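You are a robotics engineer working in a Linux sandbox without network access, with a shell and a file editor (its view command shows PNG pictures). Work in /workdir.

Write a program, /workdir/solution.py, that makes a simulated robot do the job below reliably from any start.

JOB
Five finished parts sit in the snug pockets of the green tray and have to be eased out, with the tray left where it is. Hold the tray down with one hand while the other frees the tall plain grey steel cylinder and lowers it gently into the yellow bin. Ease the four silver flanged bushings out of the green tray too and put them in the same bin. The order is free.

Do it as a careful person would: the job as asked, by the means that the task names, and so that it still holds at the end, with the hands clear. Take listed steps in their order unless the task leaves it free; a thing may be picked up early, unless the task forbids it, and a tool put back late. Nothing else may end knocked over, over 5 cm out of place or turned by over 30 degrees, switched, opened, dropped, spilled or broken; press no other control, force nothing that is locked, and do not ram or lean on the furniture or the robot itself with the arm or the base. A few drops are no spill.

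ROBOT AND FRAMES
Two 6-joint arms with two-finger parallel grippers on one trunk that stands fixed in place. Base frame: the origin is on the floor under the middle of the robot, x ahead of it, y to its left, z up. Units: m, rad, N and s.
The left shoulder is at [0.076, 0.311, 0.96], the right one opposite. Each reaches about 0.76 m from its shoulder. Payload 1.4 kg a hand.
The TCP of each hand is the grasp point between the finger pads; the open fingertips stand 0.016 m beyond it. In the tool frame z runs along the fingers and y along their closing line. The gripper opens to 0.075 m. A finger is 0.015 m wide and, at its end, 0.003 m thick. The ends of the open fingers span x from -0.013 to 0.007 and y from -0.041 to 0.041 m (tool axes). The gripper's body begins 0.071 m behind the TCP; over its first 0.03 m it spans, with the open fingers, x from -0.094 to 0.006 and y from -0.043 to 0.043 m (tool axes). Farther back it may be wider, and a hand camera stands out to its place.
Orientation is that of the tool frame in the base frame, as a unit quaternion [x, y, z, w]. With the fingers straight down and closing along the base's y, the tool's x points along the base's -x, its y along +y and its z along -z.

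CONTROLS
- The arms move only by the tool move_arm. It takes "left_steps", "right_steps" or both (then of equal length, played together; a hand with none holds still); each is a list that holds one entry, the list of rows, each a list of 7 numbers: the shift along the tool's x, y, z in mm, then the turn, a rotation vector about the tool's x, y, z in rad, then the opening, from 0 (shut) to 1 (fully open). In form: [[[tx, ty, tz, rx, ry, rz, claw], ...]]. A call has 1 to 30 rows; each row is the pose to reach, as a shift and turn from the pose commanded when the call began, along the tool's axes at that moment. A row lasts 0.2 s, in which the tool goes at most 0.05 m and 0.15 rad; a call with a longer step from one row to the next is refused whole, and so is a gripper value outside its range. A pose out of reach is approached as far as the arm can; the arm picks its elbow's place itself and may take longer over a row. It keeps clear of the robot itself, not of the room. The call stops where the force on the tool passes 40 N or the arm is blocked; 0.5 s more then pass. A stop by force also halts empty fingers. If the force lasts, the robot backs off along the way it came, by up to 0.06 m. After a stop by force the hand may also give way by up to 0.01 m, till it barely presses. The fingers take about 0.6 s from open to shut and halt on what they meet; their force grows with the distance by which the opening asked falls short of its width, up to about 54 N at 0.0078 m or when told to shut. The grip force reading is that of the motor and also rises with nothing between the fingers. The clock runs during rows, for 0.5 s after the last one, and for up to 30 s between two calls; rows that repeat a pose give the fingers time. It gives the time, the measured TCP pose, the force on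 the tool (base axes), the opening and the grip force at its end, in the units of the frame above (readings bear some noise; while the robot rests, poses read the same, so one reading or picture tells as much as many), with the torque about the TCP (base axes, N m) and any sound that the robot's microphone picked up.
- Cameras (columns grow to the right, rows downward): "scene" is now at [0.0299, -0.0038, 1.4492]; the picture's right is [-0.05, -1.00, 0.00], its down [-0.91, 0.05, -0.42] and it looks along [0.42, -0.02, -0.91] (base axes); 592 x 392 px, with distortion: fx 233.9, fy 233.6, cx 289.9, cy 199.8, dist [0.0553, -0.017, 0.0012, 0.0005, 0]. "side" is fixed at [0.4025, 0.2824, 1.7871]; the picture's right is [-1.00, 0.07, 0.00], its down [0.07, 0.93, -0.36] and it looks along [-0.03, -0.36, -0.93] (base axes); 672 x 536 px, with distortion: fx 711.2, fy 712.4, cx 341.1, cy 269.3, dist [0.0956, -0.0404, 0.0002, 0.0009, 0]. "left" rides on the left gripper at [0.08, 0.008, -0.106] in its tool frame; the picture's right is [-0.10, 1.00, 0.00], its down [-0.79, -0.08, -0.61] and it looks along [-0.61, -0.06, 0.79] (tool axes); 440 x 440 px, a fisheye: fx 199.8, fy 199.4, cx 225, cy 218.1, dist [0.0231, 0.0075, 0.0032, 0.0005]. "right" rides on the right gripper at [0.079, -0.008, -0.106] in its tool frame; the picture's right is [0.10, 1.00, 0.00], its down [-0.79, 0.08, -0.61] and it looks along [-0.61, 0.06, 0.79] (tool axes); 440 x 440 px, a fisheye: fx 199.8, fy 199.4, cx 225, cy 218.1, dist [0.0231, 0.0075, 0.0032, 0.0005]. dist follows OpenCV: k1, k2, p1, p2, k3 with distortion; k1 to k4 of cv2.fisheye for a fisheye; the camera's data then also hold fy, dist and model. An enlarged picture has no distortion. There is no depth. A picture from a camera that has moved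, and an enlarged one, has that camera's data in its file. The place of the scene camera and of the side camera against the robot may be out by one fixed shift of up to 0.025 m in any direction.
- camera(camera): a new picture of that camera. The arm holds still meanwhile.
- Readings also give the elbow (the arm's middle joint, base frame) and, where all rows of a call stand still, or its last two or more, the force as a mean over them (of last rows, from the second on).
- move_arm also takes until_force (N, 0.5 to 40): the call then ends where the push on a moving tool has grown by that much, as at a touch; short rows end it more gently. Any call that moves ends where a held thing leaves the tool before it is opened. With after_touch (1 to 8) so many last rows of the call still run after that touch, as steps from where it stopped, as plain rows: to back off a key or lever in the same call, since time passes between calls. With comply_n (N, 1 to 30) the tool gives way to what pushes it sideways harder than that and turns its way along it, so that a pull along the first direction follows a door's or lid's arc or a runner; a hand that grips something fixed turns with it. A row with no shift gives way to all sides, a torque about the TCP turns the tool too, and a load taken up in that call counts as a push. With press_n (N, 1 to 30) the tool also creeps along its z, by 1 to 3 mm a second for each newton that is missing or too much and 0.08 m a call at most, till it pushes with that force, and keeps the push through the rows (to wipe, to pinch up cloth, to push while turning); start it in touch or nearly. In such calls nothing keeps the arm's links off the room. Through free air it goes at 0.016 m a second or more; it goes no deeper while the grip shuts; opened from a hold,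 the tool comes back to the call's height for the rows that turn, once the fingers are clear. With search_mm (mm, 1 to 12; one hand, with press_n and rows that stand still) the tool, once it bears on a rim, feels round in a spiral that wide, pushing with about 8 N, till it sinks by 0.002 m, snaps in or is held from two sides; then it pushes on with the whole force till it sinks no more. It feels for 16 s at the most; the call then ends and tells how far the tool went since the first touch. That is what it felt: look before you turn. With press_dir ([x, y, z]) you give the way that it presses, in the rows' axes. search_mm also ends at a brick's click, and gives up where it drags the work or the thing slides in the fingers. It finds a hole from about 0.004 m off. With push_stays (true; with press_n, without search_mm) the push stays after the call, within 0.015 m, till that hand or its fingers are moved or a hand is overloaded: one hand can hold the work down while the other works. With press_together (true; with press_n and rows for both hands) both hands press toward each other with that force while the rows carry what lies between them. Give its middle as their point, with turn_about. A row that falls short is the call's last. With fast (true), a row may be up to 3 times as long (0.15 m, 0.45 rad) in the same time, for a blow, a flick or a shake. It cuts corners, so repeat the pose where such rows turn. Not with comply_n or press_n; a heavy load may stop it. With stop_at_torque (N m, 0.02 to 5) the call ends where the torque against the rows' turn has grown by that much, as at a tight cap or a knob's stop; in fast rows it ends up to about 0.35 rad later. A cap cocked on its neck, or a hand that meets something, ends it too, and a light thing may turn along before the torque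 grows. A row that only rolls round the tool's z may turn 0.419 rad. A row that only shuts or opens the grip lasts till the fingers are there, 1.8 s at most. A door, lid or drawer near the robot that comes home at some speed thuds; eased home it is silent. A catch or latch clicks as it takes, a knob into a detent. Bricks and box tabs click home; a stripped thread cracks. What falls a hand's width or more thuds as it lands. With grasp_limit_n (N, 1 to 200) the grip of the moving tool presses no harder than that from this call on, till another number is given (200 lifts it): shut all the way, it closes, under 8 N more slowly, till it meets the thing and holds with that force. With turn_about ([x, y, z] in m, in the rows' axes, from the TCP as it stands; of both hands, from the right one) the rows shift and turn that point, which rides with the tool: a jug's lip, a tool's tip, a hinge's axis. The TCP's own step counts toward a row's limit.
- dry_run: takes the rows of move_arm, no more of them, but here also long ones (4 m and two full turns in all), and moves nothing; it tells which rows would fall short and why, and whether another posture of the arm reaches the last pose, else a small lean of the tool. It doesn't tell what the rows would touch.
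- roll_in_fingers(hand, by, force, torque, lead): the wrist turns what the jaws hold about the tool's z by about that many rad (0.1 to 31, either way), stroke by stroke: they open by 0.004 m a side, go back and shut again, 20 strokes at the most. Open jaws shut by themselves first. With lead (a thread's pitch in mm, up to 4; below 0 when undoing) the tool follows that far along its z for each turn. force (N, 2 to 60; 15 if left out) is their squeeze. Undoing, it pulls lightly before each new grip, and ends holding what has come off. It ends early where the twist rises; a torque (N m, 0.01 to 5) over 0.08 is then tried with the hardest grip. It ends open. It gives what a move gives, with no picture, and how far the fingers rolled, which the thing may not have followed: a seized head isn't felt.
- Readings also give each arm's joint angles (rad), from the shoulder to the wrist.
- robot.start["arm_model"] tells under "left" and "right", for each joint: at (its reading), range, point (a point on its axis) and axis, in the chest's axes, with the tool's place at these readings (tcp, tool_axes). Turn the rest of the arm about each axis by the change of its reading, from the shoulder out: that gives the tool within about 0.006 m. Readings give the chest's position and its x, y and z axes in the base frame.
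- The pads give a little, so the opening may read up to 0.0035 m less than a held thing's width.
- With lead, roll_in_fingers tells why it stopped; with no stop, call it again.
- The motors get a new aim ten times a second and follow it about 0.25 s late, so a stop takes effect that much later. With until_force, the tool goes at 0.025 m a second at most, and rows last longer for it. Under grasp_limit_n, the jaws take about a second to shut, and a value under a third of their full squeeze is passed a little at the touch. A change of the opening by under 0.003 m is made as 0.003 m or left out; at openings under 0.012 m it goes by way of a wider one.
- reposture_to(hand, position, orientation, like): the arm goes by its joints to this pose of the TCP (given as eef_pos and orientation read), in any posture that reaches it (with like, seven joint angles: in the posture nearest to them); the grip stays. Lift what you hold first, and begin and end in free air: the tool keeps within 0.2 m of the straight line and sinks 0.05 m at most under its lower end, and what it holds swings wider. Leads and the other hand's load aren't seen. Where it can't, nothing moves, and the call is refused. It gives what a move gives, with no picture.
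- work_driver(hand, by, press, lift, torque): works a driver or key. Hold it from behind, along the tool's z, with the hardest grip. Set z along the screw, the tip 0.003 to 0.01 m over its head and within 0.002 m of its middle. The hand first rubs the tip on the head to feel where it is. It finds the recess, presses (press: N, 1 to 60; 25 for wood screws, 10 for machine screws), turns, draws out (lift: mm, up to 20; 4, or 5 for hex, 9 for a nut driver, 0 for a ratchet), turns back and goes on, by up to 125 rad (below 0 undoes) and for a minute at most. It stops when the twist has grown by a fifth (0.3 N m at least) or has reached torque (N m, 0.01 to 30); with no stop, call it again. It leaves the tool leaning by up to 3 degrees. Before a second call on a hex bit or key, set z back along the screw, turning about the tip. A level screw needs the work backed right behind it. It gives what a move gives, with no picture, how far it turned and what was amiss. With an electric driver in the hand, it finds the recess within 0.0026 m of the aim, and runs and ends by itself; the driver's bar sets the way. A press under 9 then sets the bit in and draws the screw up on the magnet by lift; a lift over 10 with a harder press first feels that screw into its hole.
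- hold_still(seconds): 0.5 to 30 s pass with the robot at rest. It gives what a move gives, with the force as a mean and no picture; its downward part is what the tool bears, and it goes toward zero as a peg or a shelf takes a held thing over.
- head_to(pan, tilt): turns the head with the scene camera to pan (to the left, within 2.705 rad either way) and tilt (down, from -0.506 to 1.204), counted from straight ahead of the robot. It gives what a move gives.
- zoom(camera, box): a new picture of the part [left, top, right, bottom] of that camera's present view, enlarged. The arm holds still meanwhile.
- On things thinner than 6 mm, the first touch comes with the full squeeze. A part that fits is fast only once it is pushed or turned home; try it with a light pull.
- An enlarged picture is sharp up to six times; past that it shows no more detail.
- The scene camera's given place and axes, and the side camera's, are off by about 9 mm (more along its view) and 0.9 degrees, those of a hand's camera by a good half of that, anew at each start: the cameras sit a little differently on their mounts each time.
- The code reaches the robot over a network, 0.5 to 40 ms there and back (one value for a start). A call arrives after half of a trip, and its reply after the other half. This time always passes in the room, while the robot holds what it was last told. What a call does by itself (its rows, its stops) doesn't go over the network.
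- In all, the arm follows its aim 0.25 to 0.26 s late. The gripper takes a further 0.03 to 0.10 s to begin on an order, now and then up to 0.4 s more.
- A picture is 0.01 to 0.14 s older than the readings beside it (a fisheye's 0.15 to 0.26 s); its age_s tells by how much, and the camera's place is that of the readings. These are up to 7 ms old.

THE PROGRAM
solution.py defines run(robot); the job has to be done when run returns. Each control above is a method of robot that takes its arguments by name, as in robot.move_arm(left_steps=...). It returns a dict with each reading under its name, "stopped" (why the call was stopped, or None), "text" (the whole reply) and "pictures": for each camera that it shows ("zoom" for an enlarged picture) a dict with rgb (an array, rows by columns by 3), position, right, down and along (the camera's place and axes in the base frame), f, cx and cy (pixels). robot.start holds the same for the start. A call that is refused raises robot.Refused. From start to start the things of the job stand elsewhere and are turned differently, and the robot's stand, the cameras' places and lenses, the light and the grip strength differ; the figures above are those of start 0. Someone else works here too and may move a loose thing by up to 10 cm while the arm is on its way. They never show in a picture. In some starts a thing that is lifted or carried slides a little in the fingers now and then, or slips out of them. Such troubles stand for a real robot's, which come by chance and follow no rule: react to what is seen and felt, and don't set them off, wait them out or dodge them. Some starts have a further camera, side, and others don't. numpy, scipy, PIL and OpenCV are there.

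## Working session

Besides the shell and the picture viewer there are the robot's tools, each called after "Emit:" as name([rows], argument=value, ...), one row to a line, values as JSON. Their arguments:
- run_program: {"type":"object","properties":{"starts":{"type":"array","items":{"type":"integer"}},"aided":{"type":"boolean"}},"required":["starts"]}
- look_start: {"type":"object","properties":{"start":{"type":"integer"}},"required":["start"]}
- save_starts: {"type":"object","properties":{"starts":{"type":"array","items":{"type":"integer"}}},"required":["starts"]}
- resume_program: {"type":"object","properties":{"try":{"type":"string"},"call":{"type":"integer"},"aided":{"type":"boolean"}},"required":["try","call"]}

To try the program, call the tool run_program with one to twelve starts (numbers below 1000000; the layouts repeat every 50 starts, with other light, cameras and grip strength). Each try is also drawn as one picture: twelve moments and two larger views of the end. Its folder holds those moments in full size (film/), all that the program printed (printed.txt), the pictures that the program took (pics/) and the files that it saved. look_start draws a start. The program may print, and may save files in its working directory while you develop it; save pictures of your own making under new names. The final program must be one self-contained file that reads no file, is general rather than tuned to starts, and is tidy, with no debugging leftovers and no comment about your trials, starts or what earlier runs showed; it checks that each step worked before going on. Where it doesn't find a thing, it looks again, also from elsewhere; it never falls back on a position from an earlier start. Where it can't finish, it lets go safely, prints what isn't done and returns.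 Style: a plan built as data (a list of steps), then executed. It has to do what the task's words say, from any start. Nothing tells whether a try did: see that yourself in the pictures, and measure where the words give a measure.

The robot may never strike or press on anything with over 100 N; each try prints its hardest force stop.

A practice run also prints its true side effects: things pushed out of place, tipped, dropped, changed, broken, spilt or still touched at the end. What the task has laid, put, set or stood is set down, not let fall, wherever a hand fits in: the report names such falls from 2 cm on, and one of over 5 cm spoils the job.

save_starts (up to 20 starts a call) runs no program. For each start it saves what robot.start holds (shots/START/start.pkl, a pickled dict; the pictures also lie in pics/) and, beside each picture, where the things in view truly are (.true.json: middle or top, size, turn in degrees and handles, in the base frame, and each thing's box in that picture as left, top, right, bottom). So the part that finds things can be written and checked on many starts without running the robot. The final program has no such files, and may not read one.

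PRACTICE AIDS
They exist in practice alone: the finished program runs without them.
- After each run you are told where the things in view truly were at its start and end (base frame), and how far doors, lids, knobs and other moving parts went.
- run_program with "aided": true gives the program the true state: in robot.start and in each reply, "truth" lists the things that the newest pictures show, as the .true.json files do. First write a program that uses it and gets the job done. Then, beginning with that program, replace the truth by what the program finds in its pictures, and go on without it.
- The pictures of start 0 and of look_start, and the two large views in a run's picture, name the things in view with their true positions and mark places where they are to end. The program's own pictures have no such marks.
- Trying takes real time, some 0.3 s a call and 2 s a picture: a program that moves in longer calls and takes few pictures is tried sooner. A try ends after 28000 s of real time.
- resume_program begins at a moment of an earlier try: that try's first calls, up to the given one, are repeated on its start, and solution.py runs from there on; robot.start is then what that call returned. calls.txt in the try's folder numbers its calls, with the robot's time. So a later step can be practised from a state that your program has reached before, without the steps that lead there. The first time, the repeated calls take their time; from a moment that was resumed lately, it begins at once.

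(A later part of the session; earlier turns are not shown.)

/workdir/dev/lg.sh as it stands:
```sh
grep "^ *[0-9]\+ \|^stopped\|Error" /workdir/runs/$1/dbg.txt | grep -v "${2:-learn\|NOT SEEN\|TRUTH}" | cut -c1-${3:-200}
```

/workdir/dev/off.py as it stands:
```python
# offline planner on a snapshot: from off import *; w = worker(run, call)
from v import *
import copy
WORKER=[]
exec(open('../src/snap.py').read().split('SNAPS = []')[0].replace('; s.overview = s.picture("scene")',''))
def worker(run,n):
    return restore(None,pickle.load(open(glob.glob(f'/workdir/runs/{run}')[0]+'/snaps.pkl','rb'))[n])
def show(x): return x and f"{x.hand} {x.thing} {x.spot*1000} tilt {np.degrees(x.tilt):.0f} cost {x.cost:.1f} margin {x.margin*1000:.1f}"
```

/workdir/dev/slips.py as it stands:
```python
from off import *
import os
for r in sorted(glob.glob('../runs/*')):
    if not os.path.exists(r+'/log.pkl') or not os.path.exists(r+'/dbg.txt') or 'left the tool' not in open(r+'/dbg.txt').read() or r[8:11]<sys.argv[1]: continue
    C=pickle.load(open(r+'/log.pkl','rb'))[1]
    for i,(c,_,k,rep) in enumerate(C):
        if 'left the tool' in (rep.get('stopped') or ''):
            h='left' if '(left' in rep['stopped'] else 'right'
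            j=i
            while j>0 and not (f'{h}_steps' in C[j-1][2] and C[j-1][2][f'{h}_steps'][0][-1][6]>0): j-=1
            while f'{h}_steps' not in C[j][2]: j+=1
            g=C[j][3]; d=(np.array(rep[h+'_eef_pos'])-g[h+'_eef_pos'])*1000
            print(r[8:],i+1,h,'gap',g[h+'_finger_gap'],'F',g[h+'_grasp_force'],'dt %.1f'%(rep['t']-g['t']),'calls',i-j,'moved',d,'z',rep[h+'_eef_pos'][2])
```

```bash
cd /workdir/dev; bash lg.sh 035_start239 "learn\|NOT SEEN\|refine\|!!" 200 | awk '$1>=95 && $1<=175' | head -60; python slips.py 034; bash lg.sh 035_start107 "refine\|!!\|TRUTH" 200 | grep -B8 -A10 "does not see"
```

```text
 95 SETBACK the flanged bushing slipped out of the right hand
 98  travel right t 204.1 err [-0.1  0.8 -0.1] gap 0.0
101   slide left z 80.1 err [-0.8  0.8 -1.8] defl [-2. -4. -1.  1.  1. -2.] F [-0.3, 0.0, -0.6] gap 0.0
102  travel left t 214.7 err [-1.1 -1.2 -0.7] gap 0.0
103    TRUTH ('fla', (0.305, -0.055, 0.728), None, 180)
109  travel left t 232.0 err [-0.7  0.5  0.2] gap 0.0748
113  travel left t 240.6 err [-0.7 -1.1 -1.3] gap 0.0748
115  travel right t 246.7 err [-1.5 -0.7 -0.1] gap 0.0743
118  travel right t 251.9 err [-0.3  0.4 -0.1] gap 0.0743
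118 FOUND flanged bushing bench [304.3 -55.7 726.9] [304.3 -55.7  13.2] tilt 179 tray [468.9 120.6 713.7]
119 ROUTE flanged bushing bench | right bench [304.1 -55.8   0.2] tilt -10 side 1 cost 0.4 | right bin [ 41.  -51.4   4. ] tilt -10 side 0 cost 3.6 6.7s
123  travel right t 285.2 err [ 0.6 -1.   0.1] gap 0.0743
127   slide right z 92.7 err [ 1.1 -0.9  1. ] defl [ 4.  4. -2.  1.  0.  2.] F [-0.1, 0.0, 0.4] gap 0.0743
128   slide right z 48.7 err [-1.1 -2.  -0.4] defl [  1.   5. -12.   6.   1.  -1.] F [-1.7, -2.4, 0.3] gap 0.0743
130   slide right z 48.7 err [-0.7 -0.9 -1.4] defl [ 2.  0. -7.  6. -4.  3.] F [0.0, -1.9, -0.2] gap 0.0743
131   slide right z 27.7 err [-1.4 -0.7  0.5] defl [-1.  4. -7.  1. -1.  1.] F [-3.2, -3.4, 1.7] gap 0.0743
132   slide right z 27.7 err [-0.5 -0.2  0.5] defl [ 1. -0.  2. -5. -3.  0.] F [-0.8, -2.0, 0.3] gap 0.0743
136 SETBACK the flanged bushing slipped out of the right hand
137   slide right z 92.8 err [0. 0. 0.] defl [-0.  0. -0.  0.  0. -0.] F [1.3, 1.0, 0.5] gap 0.0
139  travel right t 311.0 err [0.3 0.7 0.8] gap 0.0
140    TRUTH ('fla', (0.188, 0.004, 0.064), None, 111)
143  travel left t 324.7 err [1.6 0.3 2.7] gap 0.0748
147  travel left t 331.9 err [-0.2  0.7 -0.3] gap 0.0748
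149  travel right t 338.0 err [-0.7 -0.7 -2. ] gap 0.0748
152  travel right t 343.2 err [ 0.  -0.7 -0.4] gap 0.0748
154  travel left t 359.5 err [0.1 0.7 1.4] gap 0.0748
158  travel left t 367.2 err [ 0.9 -0.5  0.2] gap 0.0748
159  travel right t 371.8 err [ 0.2  0.3 -1. ] gap 0.0748
162  travel right t 376.7 err [-0.3 -0.8  0.3] gap 0.0748
164  travel left t 393.9 err [1.2 0.2 1.6] gap 0.0748
168  travel left t 403.1 err [0.  1.1 0.9] gap 0.0748
169  travel right t 406.9 err [-1.1  0.1  0.3] gap 0.0748
172  travel right t 410.9 err [-0.5 -1.2 -0.8] gap 0.0748
034_start232 97 right gap 0.027 F 50.1 dt 2.7 calls 1 moved [ 1.8  1.1 23.4] z 0.7678
034_start232 209 right gap 0.027 F 50.0 dt 4.5 calls 1 moved [ 2.1 -0.3 60. ] z 0.7976
034_start235 98 right gap 0.0269 F 60.3 dt 17.5 calls 4 moved [ -60.2 -378.1  169.2] z 0.9232
034_start235 145 right gap 0.0269 F 60.2 dt 4.2 calls 1 moved [-0.6 -0.3 61.3] z 0.8144
034_start237 97 right gap 0.0269 F 52.0 dt 3.4 calls 1 moved [ 3.8  1.2 38.9] z 0.7828
034_start240 49 right gap 0.0442 F 51.3 dt 3.4 calls 1 moved [18.3 20.2 69.4] z 0.8374
034_start240 188 left gap 0.0269 F 51.0 dt 29.5 calls 8 moved [ -26.7 -189.2  125.5] z 0.871
034_start241 87 right gap 0.0271 F 52.9 dt 3.1 calls 1 moved [ 3.4  3.3 31.1] z 0.7897
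034_start245 49 right gap 0.0441 F 55.9 dt 4.8 calls 1 moved [ 15.4  16.5 110.9] z 0.8819
034_start247 191 right gap 0.0266 F 59.2 dt 9.8 calls 3 moved [ 41.3 -84.5  89.6] z 0.8451
035_start239 134 right gap 0.0428 F 56.8 dt 4.2 calls 1 moved [-0.1 -1.2 64.8] z 0.8124
035_start247 335 right gap 0.027 F 58.7 dt 6.9 calls 2 moved [  9.9 -46.8 136. ] z 0.893
335 ROUTE flanged bushing bench | right bench [ 423.8 -167.8    2. ] tilt -10 side -2 cost 1.8 | right bin [-41.   13.8   4. ] tilt -10 side 10 cost 2.7 3.8s
338    learn scene tray True 188 0.96 news [1.8 3.  1. ] left [1.8 2.9 0.9] thing [ 0. -0.  0.]
338    learn scene bin True 103 0.90 news [-10.3  15.9   4.5] left [-9.9 15.7  4.5] thing [ 0.   0.1 -0. ]
339  travel right t 822.0 err [-0.   0.4  0.4] gap 0.0748
340    learn scene tray True 191 0.97 news [3.8 3.  0.5] left [3.8 2.9 0.5] thing [ 0. -0. -0.]
340    learn scene bin True 70 0.90 news [-9.2  0.9 -0.1] left [-9.   0.9 -0.1] thing [ 0.  0. -0.]
341    NOT SEEN right tray
342    NOT SEEN right bin
342 SETBACK the right hand does not see the tray
343    learn scene tray True 191 0.97 news [3.5 2.6 0.3] left [3.4 2.5 0.3] thing [ 0. -0.  0.]
343    learn scene bin True 70 0.90 news [-9.4  0.3 -1.6] left [-9.3  0.3 -1.6] thing [ 0.  0. -0.]
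343 ROUTE flanged bushing bench | right bench [ 423.8 -167.8    2. ] tilt -20 side -2 cost 1.0 | right bin [-41.   30.1   4. ] tilt -20 side 10 cost 3.8 3.8s
344  travel right t 831.6 err [-0.8  1.6  2. ] gap 0.0748
345    learn scene tray True 189 0.96 news [3.9 3.2 0.5] left [3.9 3.1 0.5] thing [ 0. -0. -0.]
345    learn scene bin True 46 0.84 news [ 3.8 -0.   3.5] left [ 3.8 -0.   3.5] thing [-0. -0.  0.]
346    NOT SEEN right tray
347    learn right bin True 92 0.81 news [ -1.5  -3.9 -17.2] left [ 0.  -1.9 -8.1] thing [0. 0. 0.]
348   slide right z 90.6 err [-3.5 -0.7 -3.7] defl [ -2.   0. -19.  10.  -2.  -1.] F [-1.5, -0.3, -0.4] gap 0.0748
349   slide right z 48.6 err [-1.1  0.3  1. ] defl [-2.  3. -3. -3. -1.  2.] F [-5.0, -1.5, 0.1] gap 0.0748
```

```bash
cd /workdir/src; ls -la; wc -l *.py; cat build.sh; cat p5_work.py
```

```text
total 240
drwxr-xr-x 2 agent agent  4096 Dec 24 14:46 .
drwxr-xr-x 9 agent agent  4096 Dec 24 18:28 ..
-rw-r--r-- 1 agent agent   261 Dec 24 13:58 build.sh
-rw-r--r-- 1 agent agent 91018 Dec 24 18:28 core.py
-rw-r--r-- 1 agent agent  5037 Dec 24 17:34 debug.py
-rw-r--r-- 1 agent agent   612 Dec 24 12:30 drops.py
-rw-r--r-- 1 agent agent   353 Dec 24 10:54 ed.py
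-rw-r--r-- 1 agent agent 15704 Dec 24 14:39 exp.py
-rw-r--r-- 1 agent agent 10389 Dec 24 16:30 p1_geom.py
-rw-r--r-- 1 agent agent 23677 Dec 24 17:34 p2_vision.py
-rw-r--r-- 1 agent agent  5092 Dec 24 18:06 p3_belief.py
-rw-r--r-- 1 agent agent 24131 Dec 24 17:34 p4_plan.py
-rw-r--r-- 1 agent agent 27729 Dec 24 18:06 p5_work.py
-rw-r--r-- 1 agent agent  1417 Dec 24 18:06 snap.py
-rw-r--r-- 1 agent agent   932 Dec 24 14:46 topple.py
  1750 core.py
    77 debug.py
    10 drops.py
     9 ed.py
    10 exp.py
   229 p1_geom.py
   454 p2_vision.py
   115 p3_belief.py
   406 p4_plan.py
   546 p5_work.py
    17 snap.py
    15 topple.py
  3638 total
cd /workdir/src; cat p1_geom.py p2_vision.py p3_belief.py p4_plan.py p5_work.py > core.py
if [ "$1" = final ]; then cp core.py ../solution.py; else cat core.py debug.py snap.py $1 > ../solution.py; fi; python -m py_compile ../solution.py; rm -rf ../__pycache__
# ------------------------------------------------------------------ moving and looking

BRISK, STEADY, GENTLE, EASING = 0.035, 0.012, 0.004, 0.0025   # m a row
HELD_UP = 0.012                                               # m too high, from which a hand has met something
FINGER_BOX = [115, 125, 335, 345]                             # the fingers in a hand's picture
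HEAD_POSES = [(-0.05, 1.05), (0.4, 1.1), (-0.5, 1.05), (0.0, 0.8)]


def rest_pose(hand, wide=False):
    side = SIDE[hand]
    return frame([0.07, 0.53 * side, 1.03] if wide else [0.2, 0.46 * side, 1.02], attitude((1.5 if wide else 0.8) * side, 0))


def square(middle, half):
    return middle + lattice([-half, half], [-half, half], [0])


def travel_length(a, b):
    step = offset(a, b)
    return max(norm(step[:3]), 0.3 * norm(step[3:]), 1e-6)


class Body:
    """Drives the arms and takes pictures, and keeps the belief up to date."""

    def __init__(self, robot):
        self.robot, self.belief, self.parts = robot, Belief(), []
        self.arms = {hand: Arm() for hand in SIDE}
        self.planner = Planner(self.belief, self.arms, self.parts)
        self.overview, self.attempted, self.surveyed = None, None, False
        self.note(robot.start)
        for hand, arm in self.arms.items():
            arm.aim = chain(hand, arm.joints)[0]
            arm.mount = inv(arm.aim) @ Picture(hand, robot.start["pictures"][hand]).pose

    def note(self, reply):
        for hand, arm in self.arms.items():
            if f"{hand}_eef_pos" in reply:
                axes = Rotation.from_quat(reply[f"{hand}_orientation"]).as_matrix()
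                arm.joints, arm.gap = angles(hand, frame(reply[f"{hand}_eef_pos"], axes)), reply[f"{hand}_finger_gap"]

    def call(self, control, **arguments):
        try:
            reply = getattr(self.robot, control)(**arguments)
        except self.robot.Refused as refusal:
            raise Setback(f"{control} was refused: {refusal}") from refusal
        self.note(reply)
        return reply

    def tool(self, hand):
        return self.belief.tool(hand, self.arms[hand].joints)

    def reposture(self, hand, pose):
        """Commands a pose outright, after which the rows of move_arm count from it."""
        self.call("reposture_to", hand=hand, position=pose[:3, 3].tolist(),
                  orientation=Rotation.from_matrix(pose[:3, :3]).as_quat().tolist())
        self.arms[hand].aim = pose

    def command(self, hand, poses):
        """Plays commanded poses, one a row, and checks that the arm got there with what it held."""
        arm = self.arms[hand]
        rows = [[*(offset(arm.aim, pose) * [1000, 1000, 1000, 1, 1, 1]).tolist(), arm.opening / FULL_OPENING] for pose in poses]
        reply = self.call("move_arm", **{f"{hand}_steps": [rows]})
        arm.aim, part = poses[-1], arm.part
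        trouble = reply["stopped"] or next((key for key in reply if "out of reach" in key), None)
        if part and arm.gap < 0.01:
            self.planner.transfer(part, "bench")
            part.lost, arm.part, self.attempted = True, None, None
        if trouble or part is not arm.part:
            arm.load = part.kind.weight if arm.part else 0.0
            self.settle()
            raise Setback(f"the {hand} arm stopped short: {trouble}" if part is arm.part
                          else f"the {part.kind.name} slipped out of the {hand} hand")

    def settle(self):
        """After a stop, which resets what both arms were told, tells them to stay where they are."""
        for hand, arm in self.arms.items():
            arm.aim = chain(hand, arm.joints)[0]
            with contextlib.suppress(Setback):
                self.reposture(hand, chain(hand, resting_aim(hand, arm.joints, max(arm.load, 0.0)))[0])

    def drive(self, hand, corners, paces):
        """Moves through joint angles, leading the soft joints by what load and friction take away."""
        arm = self.arms[hand]
        track = [arm.joints]
        for corner, pace in zip(corners, np.broadcast_to(paces, len(corners))):
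            line = chain(hand, np.linspace(track[-1], corner, 9))[0]
            rows = math.ceil(8 * max(itertools.starmap(travel_length, itertools.pairwise(line))) / pace)
            share = np.r_[0.3, 0.65, np.ones(rows), 0.65, 0.3] if pace > STEADY else np.ones(rows)
            track += list(track[-1] + (corner - track[-1]) * (share.cumsum() / share.sum())[:, None])
        self.belief.doubt(hand, np.array([0.004] * 3 + [0.012] * 3 + [0.002] * 3) * min(1.0, 0.15 + norm(track[-1] - track[0])))
        track, direction = np.array(track[1:]), np.clip(np.diff(track, axis=0) / 0.0006, -1, 1)
        sag = arm.load * compliance(hand, track)[0]
        aims = track - sag + friction(sag) * direction
        for rows in np.array_split(range(len(track)), math.ceil(len(track) / 21)):
            onset = min(8, math.ceil(travel_length(arm.aim, chain(hand, aims[rows[0]])[0]) / max(pace, 0.014)))
            q = np.vstack([np.linspace(angles(hand, arm.aim), aims[rows[0]], onset + 1)[1:-1], aims[rows], aims[rows[-1]],
                           resting_aim(hand, track[rows[-1]], arm.load)])
            q[:, 2] = q[:, 2].clip(BEND + 0.15)
            self.command(hand, chain(hand, q)[0])

    def slide(self, hand, pose, pace, first=np.inf):
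        """Moves the tool along a straight line to its true pose, gathering pace from the first."""
        start = self.tool(hand)
        step = offset(start, pose)
        shares = np.linspace(0, 1, 2 + int(norm(step[:3]) / 0.02))[1:]
        corners = self.belief.joints(hand, np.array([start @ nudge(step * share) for share in shares]))
        self.drive(hand, corners.clip(JOINT_LOW - [0, 0, 0.15, 0.05, 0.1, 0.05], JOINT_HIGH + 0.05),
                   np.minimum(pace, first * 2.0 ** np.arange(len(corners))))

    def travel(self, hand, joints, wary=True):
        """Goes through free air, and looks round before it dips below the bin's rim."""
        arm = self.arms[hand]
        corners = self.planner.way(hand, joints)
        dips = np.flatnonzero(np.diff(1 * self.planner.low_near_bin(hand, np.vstack([arm.joints, corners]))) > 0)
        for number, leg in enumerate(np.split(corners, dips)):
            if number and wary:
                self.watch()
            if len(leg):
                self.drive(hand, leg, BRISK * (0.7 if arm.part else 1))

    def bear(self, hand, load):
        """Takes up this weight where the fingers stand or, below zero, presses straight down."""
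        arm = self.arms[hand]
        for arm.load in np.linspace(arm.load, load, 2 + int(abs(load - arm.load) / 4))[1:]:
            self.drive(hand, [arm.joints], GENTLE)

    def rise(self, hand):
        """Eases a hand straight up from where it came down."""
        arm = self.arms[hand]
        if arm.stance:
            top = (self.belief.thing(arm.stance.thing) @ arm.stance.pose)[2, 3] + arm.stance.rise
            if arm.load < 0:
                self.bear(hand, 0.0)
            self.slide(hand, raised(self.tool(hand), max(0, top - self.tool(hand)[2, 3])), STEADY, first=EASING)
            arm.stance = None

    def park(self, hand):
        self.rise(hand)
        joints = angles(hand, rest_pose(hand))
        if norm(joints - self.arms[hand].joints) > 0.1:
            self.travel(hand, joints, wary=False)

    def clear_hands(self):
        for hand in sorted(SIDE, key=lambda hand: self.arms[hand].load < 0):
            self.park(hand)

    def set_fingers(self, hand, opening, rows=1):
        arm = self.arms[hand]
        if opening != arm.opening:
            arm.opening = opening
            self.command(hand, np.array([arm.aim] * rows))

    def picture(self, camera, box=None):
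        reply = self.call("zoom", camera=camera, box=box) if box else self.call("camera", camera=camera)
        picture = Picture(camera, reply["pictures"]["zoom" if box else camera])
        if camera in self.arms:
            arm = self.arms[camera]
            picture.joints, picture.mount, picture.gap = arm.joints, arm.mount, arm.gap
        cargo = np.zeros((0, 4))
        for part in self.parts:
            if part.on != "bin" and not part.lost:
                (middle, axis), form = self.planner.place(part), UPRIGHT[part.kind]
                cargo = np.vstack([cargo, *(np.r_[middle + axis * form.height * z, form.width * 0.55] for z in (-0.1, 0.25))])
        arms = [self.belief.balls(hand, arm.joints, arm.gap) for hand, arm in self.arms.items()]
        screens = np.vstack([cargo, *(np.c_[centres[0], radii] for centres, radii in arms)])
        screens = carry_balls(inv(self.belief.camera(picture)), screens) + [0, 0, 0, 0.002]
        picture.screens = screens[norm(screens[:, :3], axis=1) > screens[:, 3] + 0.03]
        picture.cargo = carry_balls(inv(self.belief.thing("tray")), cargo)
        return picture

    def close_up(self, picture, points, border=6):
        """An enlarged picture of these points of the room."""
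        pixels = picture.pixels(carry(inv(self.belief.camera(picture)), points))
        limit = np.array(picture.rgb.shape[1::-1])
        box = np.r_[(pixels.min(0) - border).clip(0, limit - 20), (pixels.max(0) + border).clip(20, limit)]
        return self.picture(picture.camera, box.astype(int).tolist())

    def expected(self, picture, name):
        return inv(self.belief.camera(picture)) @ self.belief.thing(name)

    def observe(self, picture, name):
        """Learns from the tray or the bin in a picture; tells whether it was seen."""
        expected = self.expected(picture, name)
        stance = picture.camera in SIDE and self.arms[picture.camera].stance
        close_by = stance and stance.thing == name
        near = [expected] + ([] if close_by else guesses(picture, name, expected, 0.03, np.radians([-5, 0, 5]), 1))
        sighting = sight(picture, name, near, least=20, share=0.72, play=0.008 if close_by else 0.003)
        if sighting and self.belief.learn(picture, name, sighting, gate=45):
            return True
        far = [] if close_by else guesses(picture, name, expected, 0.125, np.radians(range(-40, 41, 8)), 5)
        sighting = sight(picture, name, near + far)
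        return bool(sighting) and (self.belief.learn(picture, name, sighting, gate=45) or
                                   not close_by and sighting.share > 0.75 and self.belief.learn_moved(picture, name, sighting))

    def look(self, camera, *names):
        """Looks for these things; gives the names of those seen, and fails if one has been moved."""
        if camera == "scene":
            picture = self.close_up(self.overview, np.vstack([square(self.belief.thing(name)[:3, 3] + 0.03 * UP, 0.19) for name in names]))
        else:
            picture = self.picture(camera)
        self.belief.moved.clear()
        seen = {name for name in names if self.observe(picture, name)}
        if self.belief.moved:
            raise Setback(f"the {self.belief.moved.pop()} has been moved")
        if "bin" in set(names) - seen and bin_missing(picture, self.expected(picture, "bin")):
            self.surveyed = False
            raise Setback("the bin is not where it was")
        return seen

    def watch(self):
        """Makes sure, by whichever camera sees them, that tray and bin still stand where they did."""
        any("bin" in self.look(camera, "tray", "bin") for camera in ("scene", "right", "left"))


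# ------------------------------------------------------------------ finding the things

class Surveyor(Body):
    def __init__(self, robot):
        super().__init__(robot)
        self.finger_views, self.tray_views = {}, []

    def fold_back(self):
        """Raises the hands from where they stand and parks them, with pictures of the fingers on the way."""
        for hand, arm in self.arms.items():
            self.drive(hand, [np.where([0, 1, 1, 1, 0, 0], angles(hand, rest_pose(hand)), arm.joints)], BRISK)
            self.finger_views[hand] = [self.picture(hand, FINGER_BOX)]
            self.reposture(hand, rest_pose(hand))
            self.finger_views[hand].append(self.picture(hand, FINGER_BOX))

    def find_from_head(self, name):
        """Searches the whole bench for the tray or the bin; gives an enlarged picture of it, or None."""
        middle = self.expected(self.overview, "bench") @ frame([0.4, 0, 0])
        guess = self.belief.camera(self.overview) @ guesses(self.overview, name, middle, 0.55, np.radians(range(0, 180, 10)), 1)[0]
        view = self.close_up(self.overview, square(guess[:3, 3] + 0.03 * UP, 0.18))
        poses = guesses(view, name, inv(self.belief.camera(view)) @ guess, 0.06, np.radians(range(0, 180, 4)), 4)
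        sighting = sight(view, name, poses + [pose @ frame(rotation=turn(UP * np.pi)) for pose in poses if name == "bin"])
        if sighting and name == "tray" and (inv(self.expected(view, name)) @ sighting.pose)[0, 0] < 0:
            sighting = sight(view, name, [sighting.pose @ frame(rotation=turn(UP * np.pi))])
        return view if sighting and self.belief.learn_moved(view, name, sighting) else None

    def find_things(self):
        """Finds tray and bin with the head's camera, turning the head and drawing the arms back if need be."""
        for attempt, (pan, tilt) in enumerate(HEAD_POSES):
            for hand, arm in self.arms.items():
                if attempt == 1 and not arm.part:
                    self.reposture(hand, rest_pose(hand, wide=True))
            self.call("head_to", pan=pan, tilt=tilt)
            self.belief.doubt_all()
            self.overview = self.picture("scene")
            views = [self.find_from_head(name) for name in ("tray", "bin")]
            if all(views):
                self.tray_views = views[:1]
                self.planner.fence_off_background()
                self.find_bench_spots()
                return
        raise Setback("the tray and the bin are not both in sight")

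    def find_bench_spots(self):
        """Bare spots of the bench beside and behind the tray, where a part can wait."""
        tray = self.belief.thing("tray")
        behind = -np.sign(carry(inv(tray), np.zeros(3))[1])
        bin_at = (inv(tray) @ self.belief.thing("bin"))[0, 3]
        spots = carry(tray, lattice(np.arange(-0.1, abs(bin_at), 0.025) * np.sign(bin_at), np.arange(-0.05, 0.11, 0.025) * behind, [0]))
        patches = carry(inv(self.belief.camera(self.overview)), spots[:, None] + disc(0.045))
        self.planner.bench_spots = spots[bare(self.overview, patches)] * [1, 1, 0]

    def overlook(self, hand, name):
        """Takes a hand over the tray or the bin; gives a picture in which it has seen that, or None."""
        arm, views = self.arms[hand], self.finger_views[hand]
        for joints in self.planner.viewpoints(hand, self.belief.thing(name)[:3, 3], 0.2)[:7:3]:
            self.travel(hand, joints)
            if len(views) < 3:
                views.append(self.picture(hand, FINGER_BOX))
                arm.mount = camera_mount(views, arm.mount)
            picture = self.picture(hand)
            if self.observe(picture, name):
                return picture
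        return None

    def count_parts(self):
        """Notes what is in which pocket, if the views of the tray so far show all five parts."""
        cylinder, bushings = pocket_contents([(view, self.expected(view, "tray")) for view in self.tray_views])
        if len(bushings) == 4:
            for kind, pocket in [(CYLINDER, cylinder)] + [(BUSHING, pocket) for pocket in bushings]:
                self.parts.append(Part(kind, "tray", pocket + UP * UPRIGHT[kind].height / 2, UP))

    def inspect(self):
        """Lets each hand look at tray and bin to learn its own errors, and finds the parts."""
        for hand in sorted(SIDE, key=lambda hand: norm(self.belief.thing("tray")[:3, 3] - arm_base(hand))):
            picture = self.overlook(hand, "tray")
            if picture and not self.parts:
                self.tray_views.append(picture)
                self.count_parts()
            self.overlook(hand, "bin")
            self.park(hand)
        if not self.parts:
            raise Setback("the five parts are not all seen in the tray")

    def survey(self):
        """Finds everything, unless its place is known, and checks that nothing has moved meanwhile."""
        if not self.surveyed:
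            self.clear_hands()
            self.find_things()
            self.inspect()
            self.watch()
            self.surveyed = True

    def hand_views(self, point):
        """Enlarged pictures of a point from each hand that gets over it, with the poses of their cameras."""
        views = []
        for hand in SIDE:
            self.set_fingers(hand, FULL_OPENING)
            for joints in self.planner.viewpoints(hand, point, 0.12)[:1]:
                self.travel(hand, joints)
                picture = self.picture(hand)
                any(self.observe(picture, name) for name in LOOKS)
                picture = self.close_up(picture, square(point, 0.07))
                views.append((picture, self.belief.camera(picture)))
                self.park(hand)
        return views

    def search_views(self, last):
        """Views of ever more of the bench round a spot, each with the places in it where a part could lie."""
        for tile in sorted(lattice(*[[-0.18, 0, 0.18]] * 2, [0]), key=norm):
            picture = self.close_up(self.overview, square(last + tile, 0.14))
            yield (picture, self.belief.camera(picture)), places_round(last + tile, 0.1)
            if not tile.any():
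                for spot in [last, *carry(self.belief.thing("bin"), vec(0, [-0.055, 0.055], 0.025))]:
                    yield from ((view, places_round(spot, 0.055)) for view in self.hand_views(spot))

    def locate(self, part):
        """Searches for a part from where it last was, and checks each hunch with the hands' cameras."""
        def vacant(middles):
            return np.min([distance(solid, middles) for solid in others], axis=0) > 0.005

        self.clear_hands()
        self.watch()
        last = carry(self.belief.thing("bench"), vec(*self.planner.place(part)[0][:2], 0.025))
        others = [solid for other in self.parts if other is not part for solid in self.planner.envelopes(other)]
        for view, middles in self.search_views(last):
            hunches = [hunch for hunch in part_hunches(view, part.kind, middles[vacant(middles)], 8)
                       if hunch.score > LIKELY and vacant(hunch.middle)]
            if not hunches:
                continue
            spot, to_bin = max(hunches, key=lambda hunch: hunch.score).middle, inv(self.belief.thing("bin"))
            views = [(picture, camera) for picture, camera in self.hand_views(spot)
                     if not hits_bin((to_bin @ camera)[:3, 3], carry(to_bin, [spot]), beyond=False)]
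            best = agreed_hunch([view, *views], part.kind, spot)
            if best.score > AGREED and -0.019 < best.middle[2] - last[2] < 0.055 and vacant(best.middle):
                self.planner.lay(part, best.middle, best.axis)
                return
        raise Setback(f"the {part.kind.name} is not to be seen")


# ------------------------------------------------------------------ the steps of the job

class Worker(Surveyor):
    def goal(self, stance, height=0.0):
        return raised(self.belief.thing(stance.thing) @ stance.pose, height)

    def shortfall(self, stance, height=0.0):
        """Where the hand is, counted from its goal."""
        return (self.tool(stance.hand) - self.goal(stance, height))[:3, 3]

    def come_down(self, stance, heights):
        """Brings a hand over its stance and lowers it by stages, correcting by sight at each."""
        hand, landmarks = stance.hand, ["bin"] if stance.thing == "bin" else ["tray", "bin"]
        self.attempted = stance
        self.travel(hand, self.belief.joints(hand, self.goal(stance, stance.rise)))
        self.watch()
        if not any(self.look(hand, name) for name in landmarks):
            raise Setback(f"the {hand} hand does not see the {landmarks[0]}")
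        self.slide(hand, self.goal(stance, stance.rise), STEADY)
        self.arms[hand].stance = stance
        self.belief.doubt("tray", np.array([0.0007, 0.0007, 0.005]) * (stance.thing == "tray"))
        for height in heights:
            self.slide(hand, self.goal(stance, height), STEADY)
            if self.shortfall(stance, height)[2] > HELD_UP:
                raise Setback(f"the {hand} hand has met something on its way down")
            any(self.look(hand, name) for name in landmarks)
            if norm(self.shortfall(stance)[:2]) > 0.002:
                self.slide(hand, self.goal(stance, height), GENTLE)

    def hold_tray(self, stance):
        hand = stance.hand
        self.rise(hand)
        self.set_fingers(hand, 0.0)
        self.come_down(stance, [0.02])
        self.slide(hand, self.goal(stance), GENTLE)
        self.bear(hand, -PRESS)
        if abs(self.shortfall(stance)[2]) > 0.007:
            self.rise(hand)
            raise Setback(f"the {hand} hand does not bear on the tray")

    def pick(self, part, stance):
        hand, arm, form = stance.hand, self.arms[stance.hand], stance.form
        self.rise(hand)
        self.set_fingers(hand, stance.opening)
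        self.come_down(stance, [form.height - form.tips + 0.008])
        self.slide(hand, self.goal(stance), GENTLE)
        if norm(self.shortfall(stance)) > 0.0015:
            self.slide(hand, self.goal(stance), GENTLE)
        if norm(self.shortfall(stance)) < 0.008:
            self.set_fingers(hand, 0.0, rows=3)
        if abs(arm.gap - form.width) > 0.005:
            part.lost = not part.seated
            self.set_fingers(hand, stance.opening, rows=3)
            raise Setback(f"the {hand} hand missed the {part.kind.name}")
        self.planner.transfer(part, hand)
        arm.part, arm.grip, arm.load, part.seated = part, stance, part.kind.weight, False
        self.rise(hand)

    def touch_down(self, stance):
        """Lowers the part in hand till it is felt to rest; gives how far above its spot that is."""
        hand, lags = stance.hand, []
        self.arms[hand].stance = stance
        for height in [0.014, *np.arange(0.004, -0.022, -0.004)]:
            self.slide(hand, self.goal(stance, height), EASING)
            lags.append(self.shortfall(stance, height)[2])
            if lags[-1] > min(max(min(lags), 0) + 0.0035, HELD_UP):
                return height + lags[-1]
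        raise Setback(f"the {hand} hand feels nothing under the part")

    def release(self, stance):
        """Lets go of a part that rests, and rises."""
        hand, arm, form = stance.hand, self.arms[stance.hand], stance.form
        self.bear(hand, 0.0)
        part, arm.part = arm.part, None
        self.planner.transfer(part, stance.thing)
        aside = (inv(self.belief.thing(stance.thing)) @ self.tool(hand) - stance.pose)[:3, 3] * [1, 1, 0]
        part.middle, part.axis = stance.spot + aside + UP * form.height / 2, unit(part.axis * ([1, 1, 0] if form.lying else UP))
        self.set_fingers(hand, form.opening, rows=3)
        self.rise(hand)

    def take_next(self):
        """Picks up the handiest part; from the tray, while the other hand holds that down."""
        def urgency(part):
            return part.seated, part.kind is BUSHING, norm(self.planner.place(part)[0] - self.belief.thing("bin")[:3, 3])

        self.watch()
        for part in sorted((part for part in self.parts if part.on != "bin"), key=urgency):
            if route := self.planner.route(part):
                break
        else:
            for part in self.parts:
                part.lost = not part.seated and part.on != "bin"
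            raise Setback("no hand can take a part on toward the bin")
        hold, grip, _ = route
        helper = self.arms[OTHER[grip.hand]]
        if not hold:
            self.park(OTHER[grip.hand])
        elif not (helper.load < 0 and helper.stance.pose is hold.pose):
            self.park(grip.hand)
            self.hold_tray(hold)
        self.pick(part, grip)

    def set_down(self, hand):
        """Puts the part in a hand into the bin, or on the bench if it cannot get there in this grip."""
        part, grip = self.arms[hand].part, self.arms[hand].grip
        self.watch()
        goal = (self.planner.destinations(part, grip.form, 0.0).get(grasp(grip))
                or self.planner.destinations(part, grip.form, -0.002).get(grasp(grip))
                or cheapest(self.planner.bench_stances(part, grip.form), grasp).get(grasp(grip), grip))
        if goal.thing == "bench" or self.planner.crowded(goal):
            self.park(OTHER[hand])
        self.come_down(goal, [0.08, 0.028] if goal.thing == "bin" else [0.028])
        if self.touch_down(goal) > HELD_UP:
            raise Setback(f"the {part.kind.name} does not get down to its spot")
        self.release(goal)

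    def deliver(self, count):
        """Works on till so many parts are in the bin."""
        self.survey()
        for _ in range(8):
            for part in self.parts:
                if part.on in SIDE:
                    self.set_down(part.on)
                if part.lost:
                    self.locate(part)
            if sum(part.on == "bin" for part in self.parts) >= count:
                return
            self.take_next()
        raise Setback("the part gets no nearer to the bin")

    def recover(self, failures):
        """Renews the hold on the tray and lifts the other hand; every third failure calls for a new survey."""
        if self.attempted and self.surveyed and not self.belief.moved:
            self.planner.shunned.append(self.attempted)
        self.attempted = None
        self.surveyed &= failures % 3 > 0
        for hand, arm in sorted(self.arms.items(), key=lambda item: item[1].load):
            if arm.load < 0:
                self.bear(hand, arm.load)
            else:
                self.rise(hand)

    def give_up(self):
        """Puts back what is held and takes the hands clear."""
        for hand, arm in self.arms.items():
            if arm.part:
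                with contextlib.suppress(Setback):
                    self.rise(hand)
                    self.travel(hand, self.planner.descent(arm.grip)[0], wary=False)
                    self.touch_down(arm.grip)
                    self.release(arm.grip)
        for hand in SIDE:
            with contextlib.suppress(Setback):
                self.park(hand)


Step = namedtuple("Step", "title action arguments")
ATTEMPTS = 8


def make_plan():
    return [Step("fold the arms back", Worker.fold_back, ()),
            Step("find the tray, the bin and the parts", Worker.survey, ()),
            *[Step(f"put part {n} of 5 into the bin", Worker.deliver, (n,)) for n in range(1, 6)],
            Step("take the hands clear", Worker.clear_hands, ())]


def carry_out(worker, step):
    """Tries a step till it works; tells whether it did."""
    for failures in range(ATTEMPTS):
        try:
            if failures:
                worker.recover(failures)
            step.action(worker, *step.arguments)
            return True
        except Setback as setback:
            print(f"{step.title}: {setback}")
    return False


def run(robot):
    worker, plan = Worker(robot), make_plan()
    for number, step in enumerate(plan):
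        if not carry_out(worker, step):
            worker.give_up()
            print("Not done:", "; ".join(step.title for step in plan[number:]))
            for part in worker.parts:
                if part.on != "bin":
                    print(f"A {part.kind.name} is not in the bin.")
            return
    print("All five parts are in the bin.")
```

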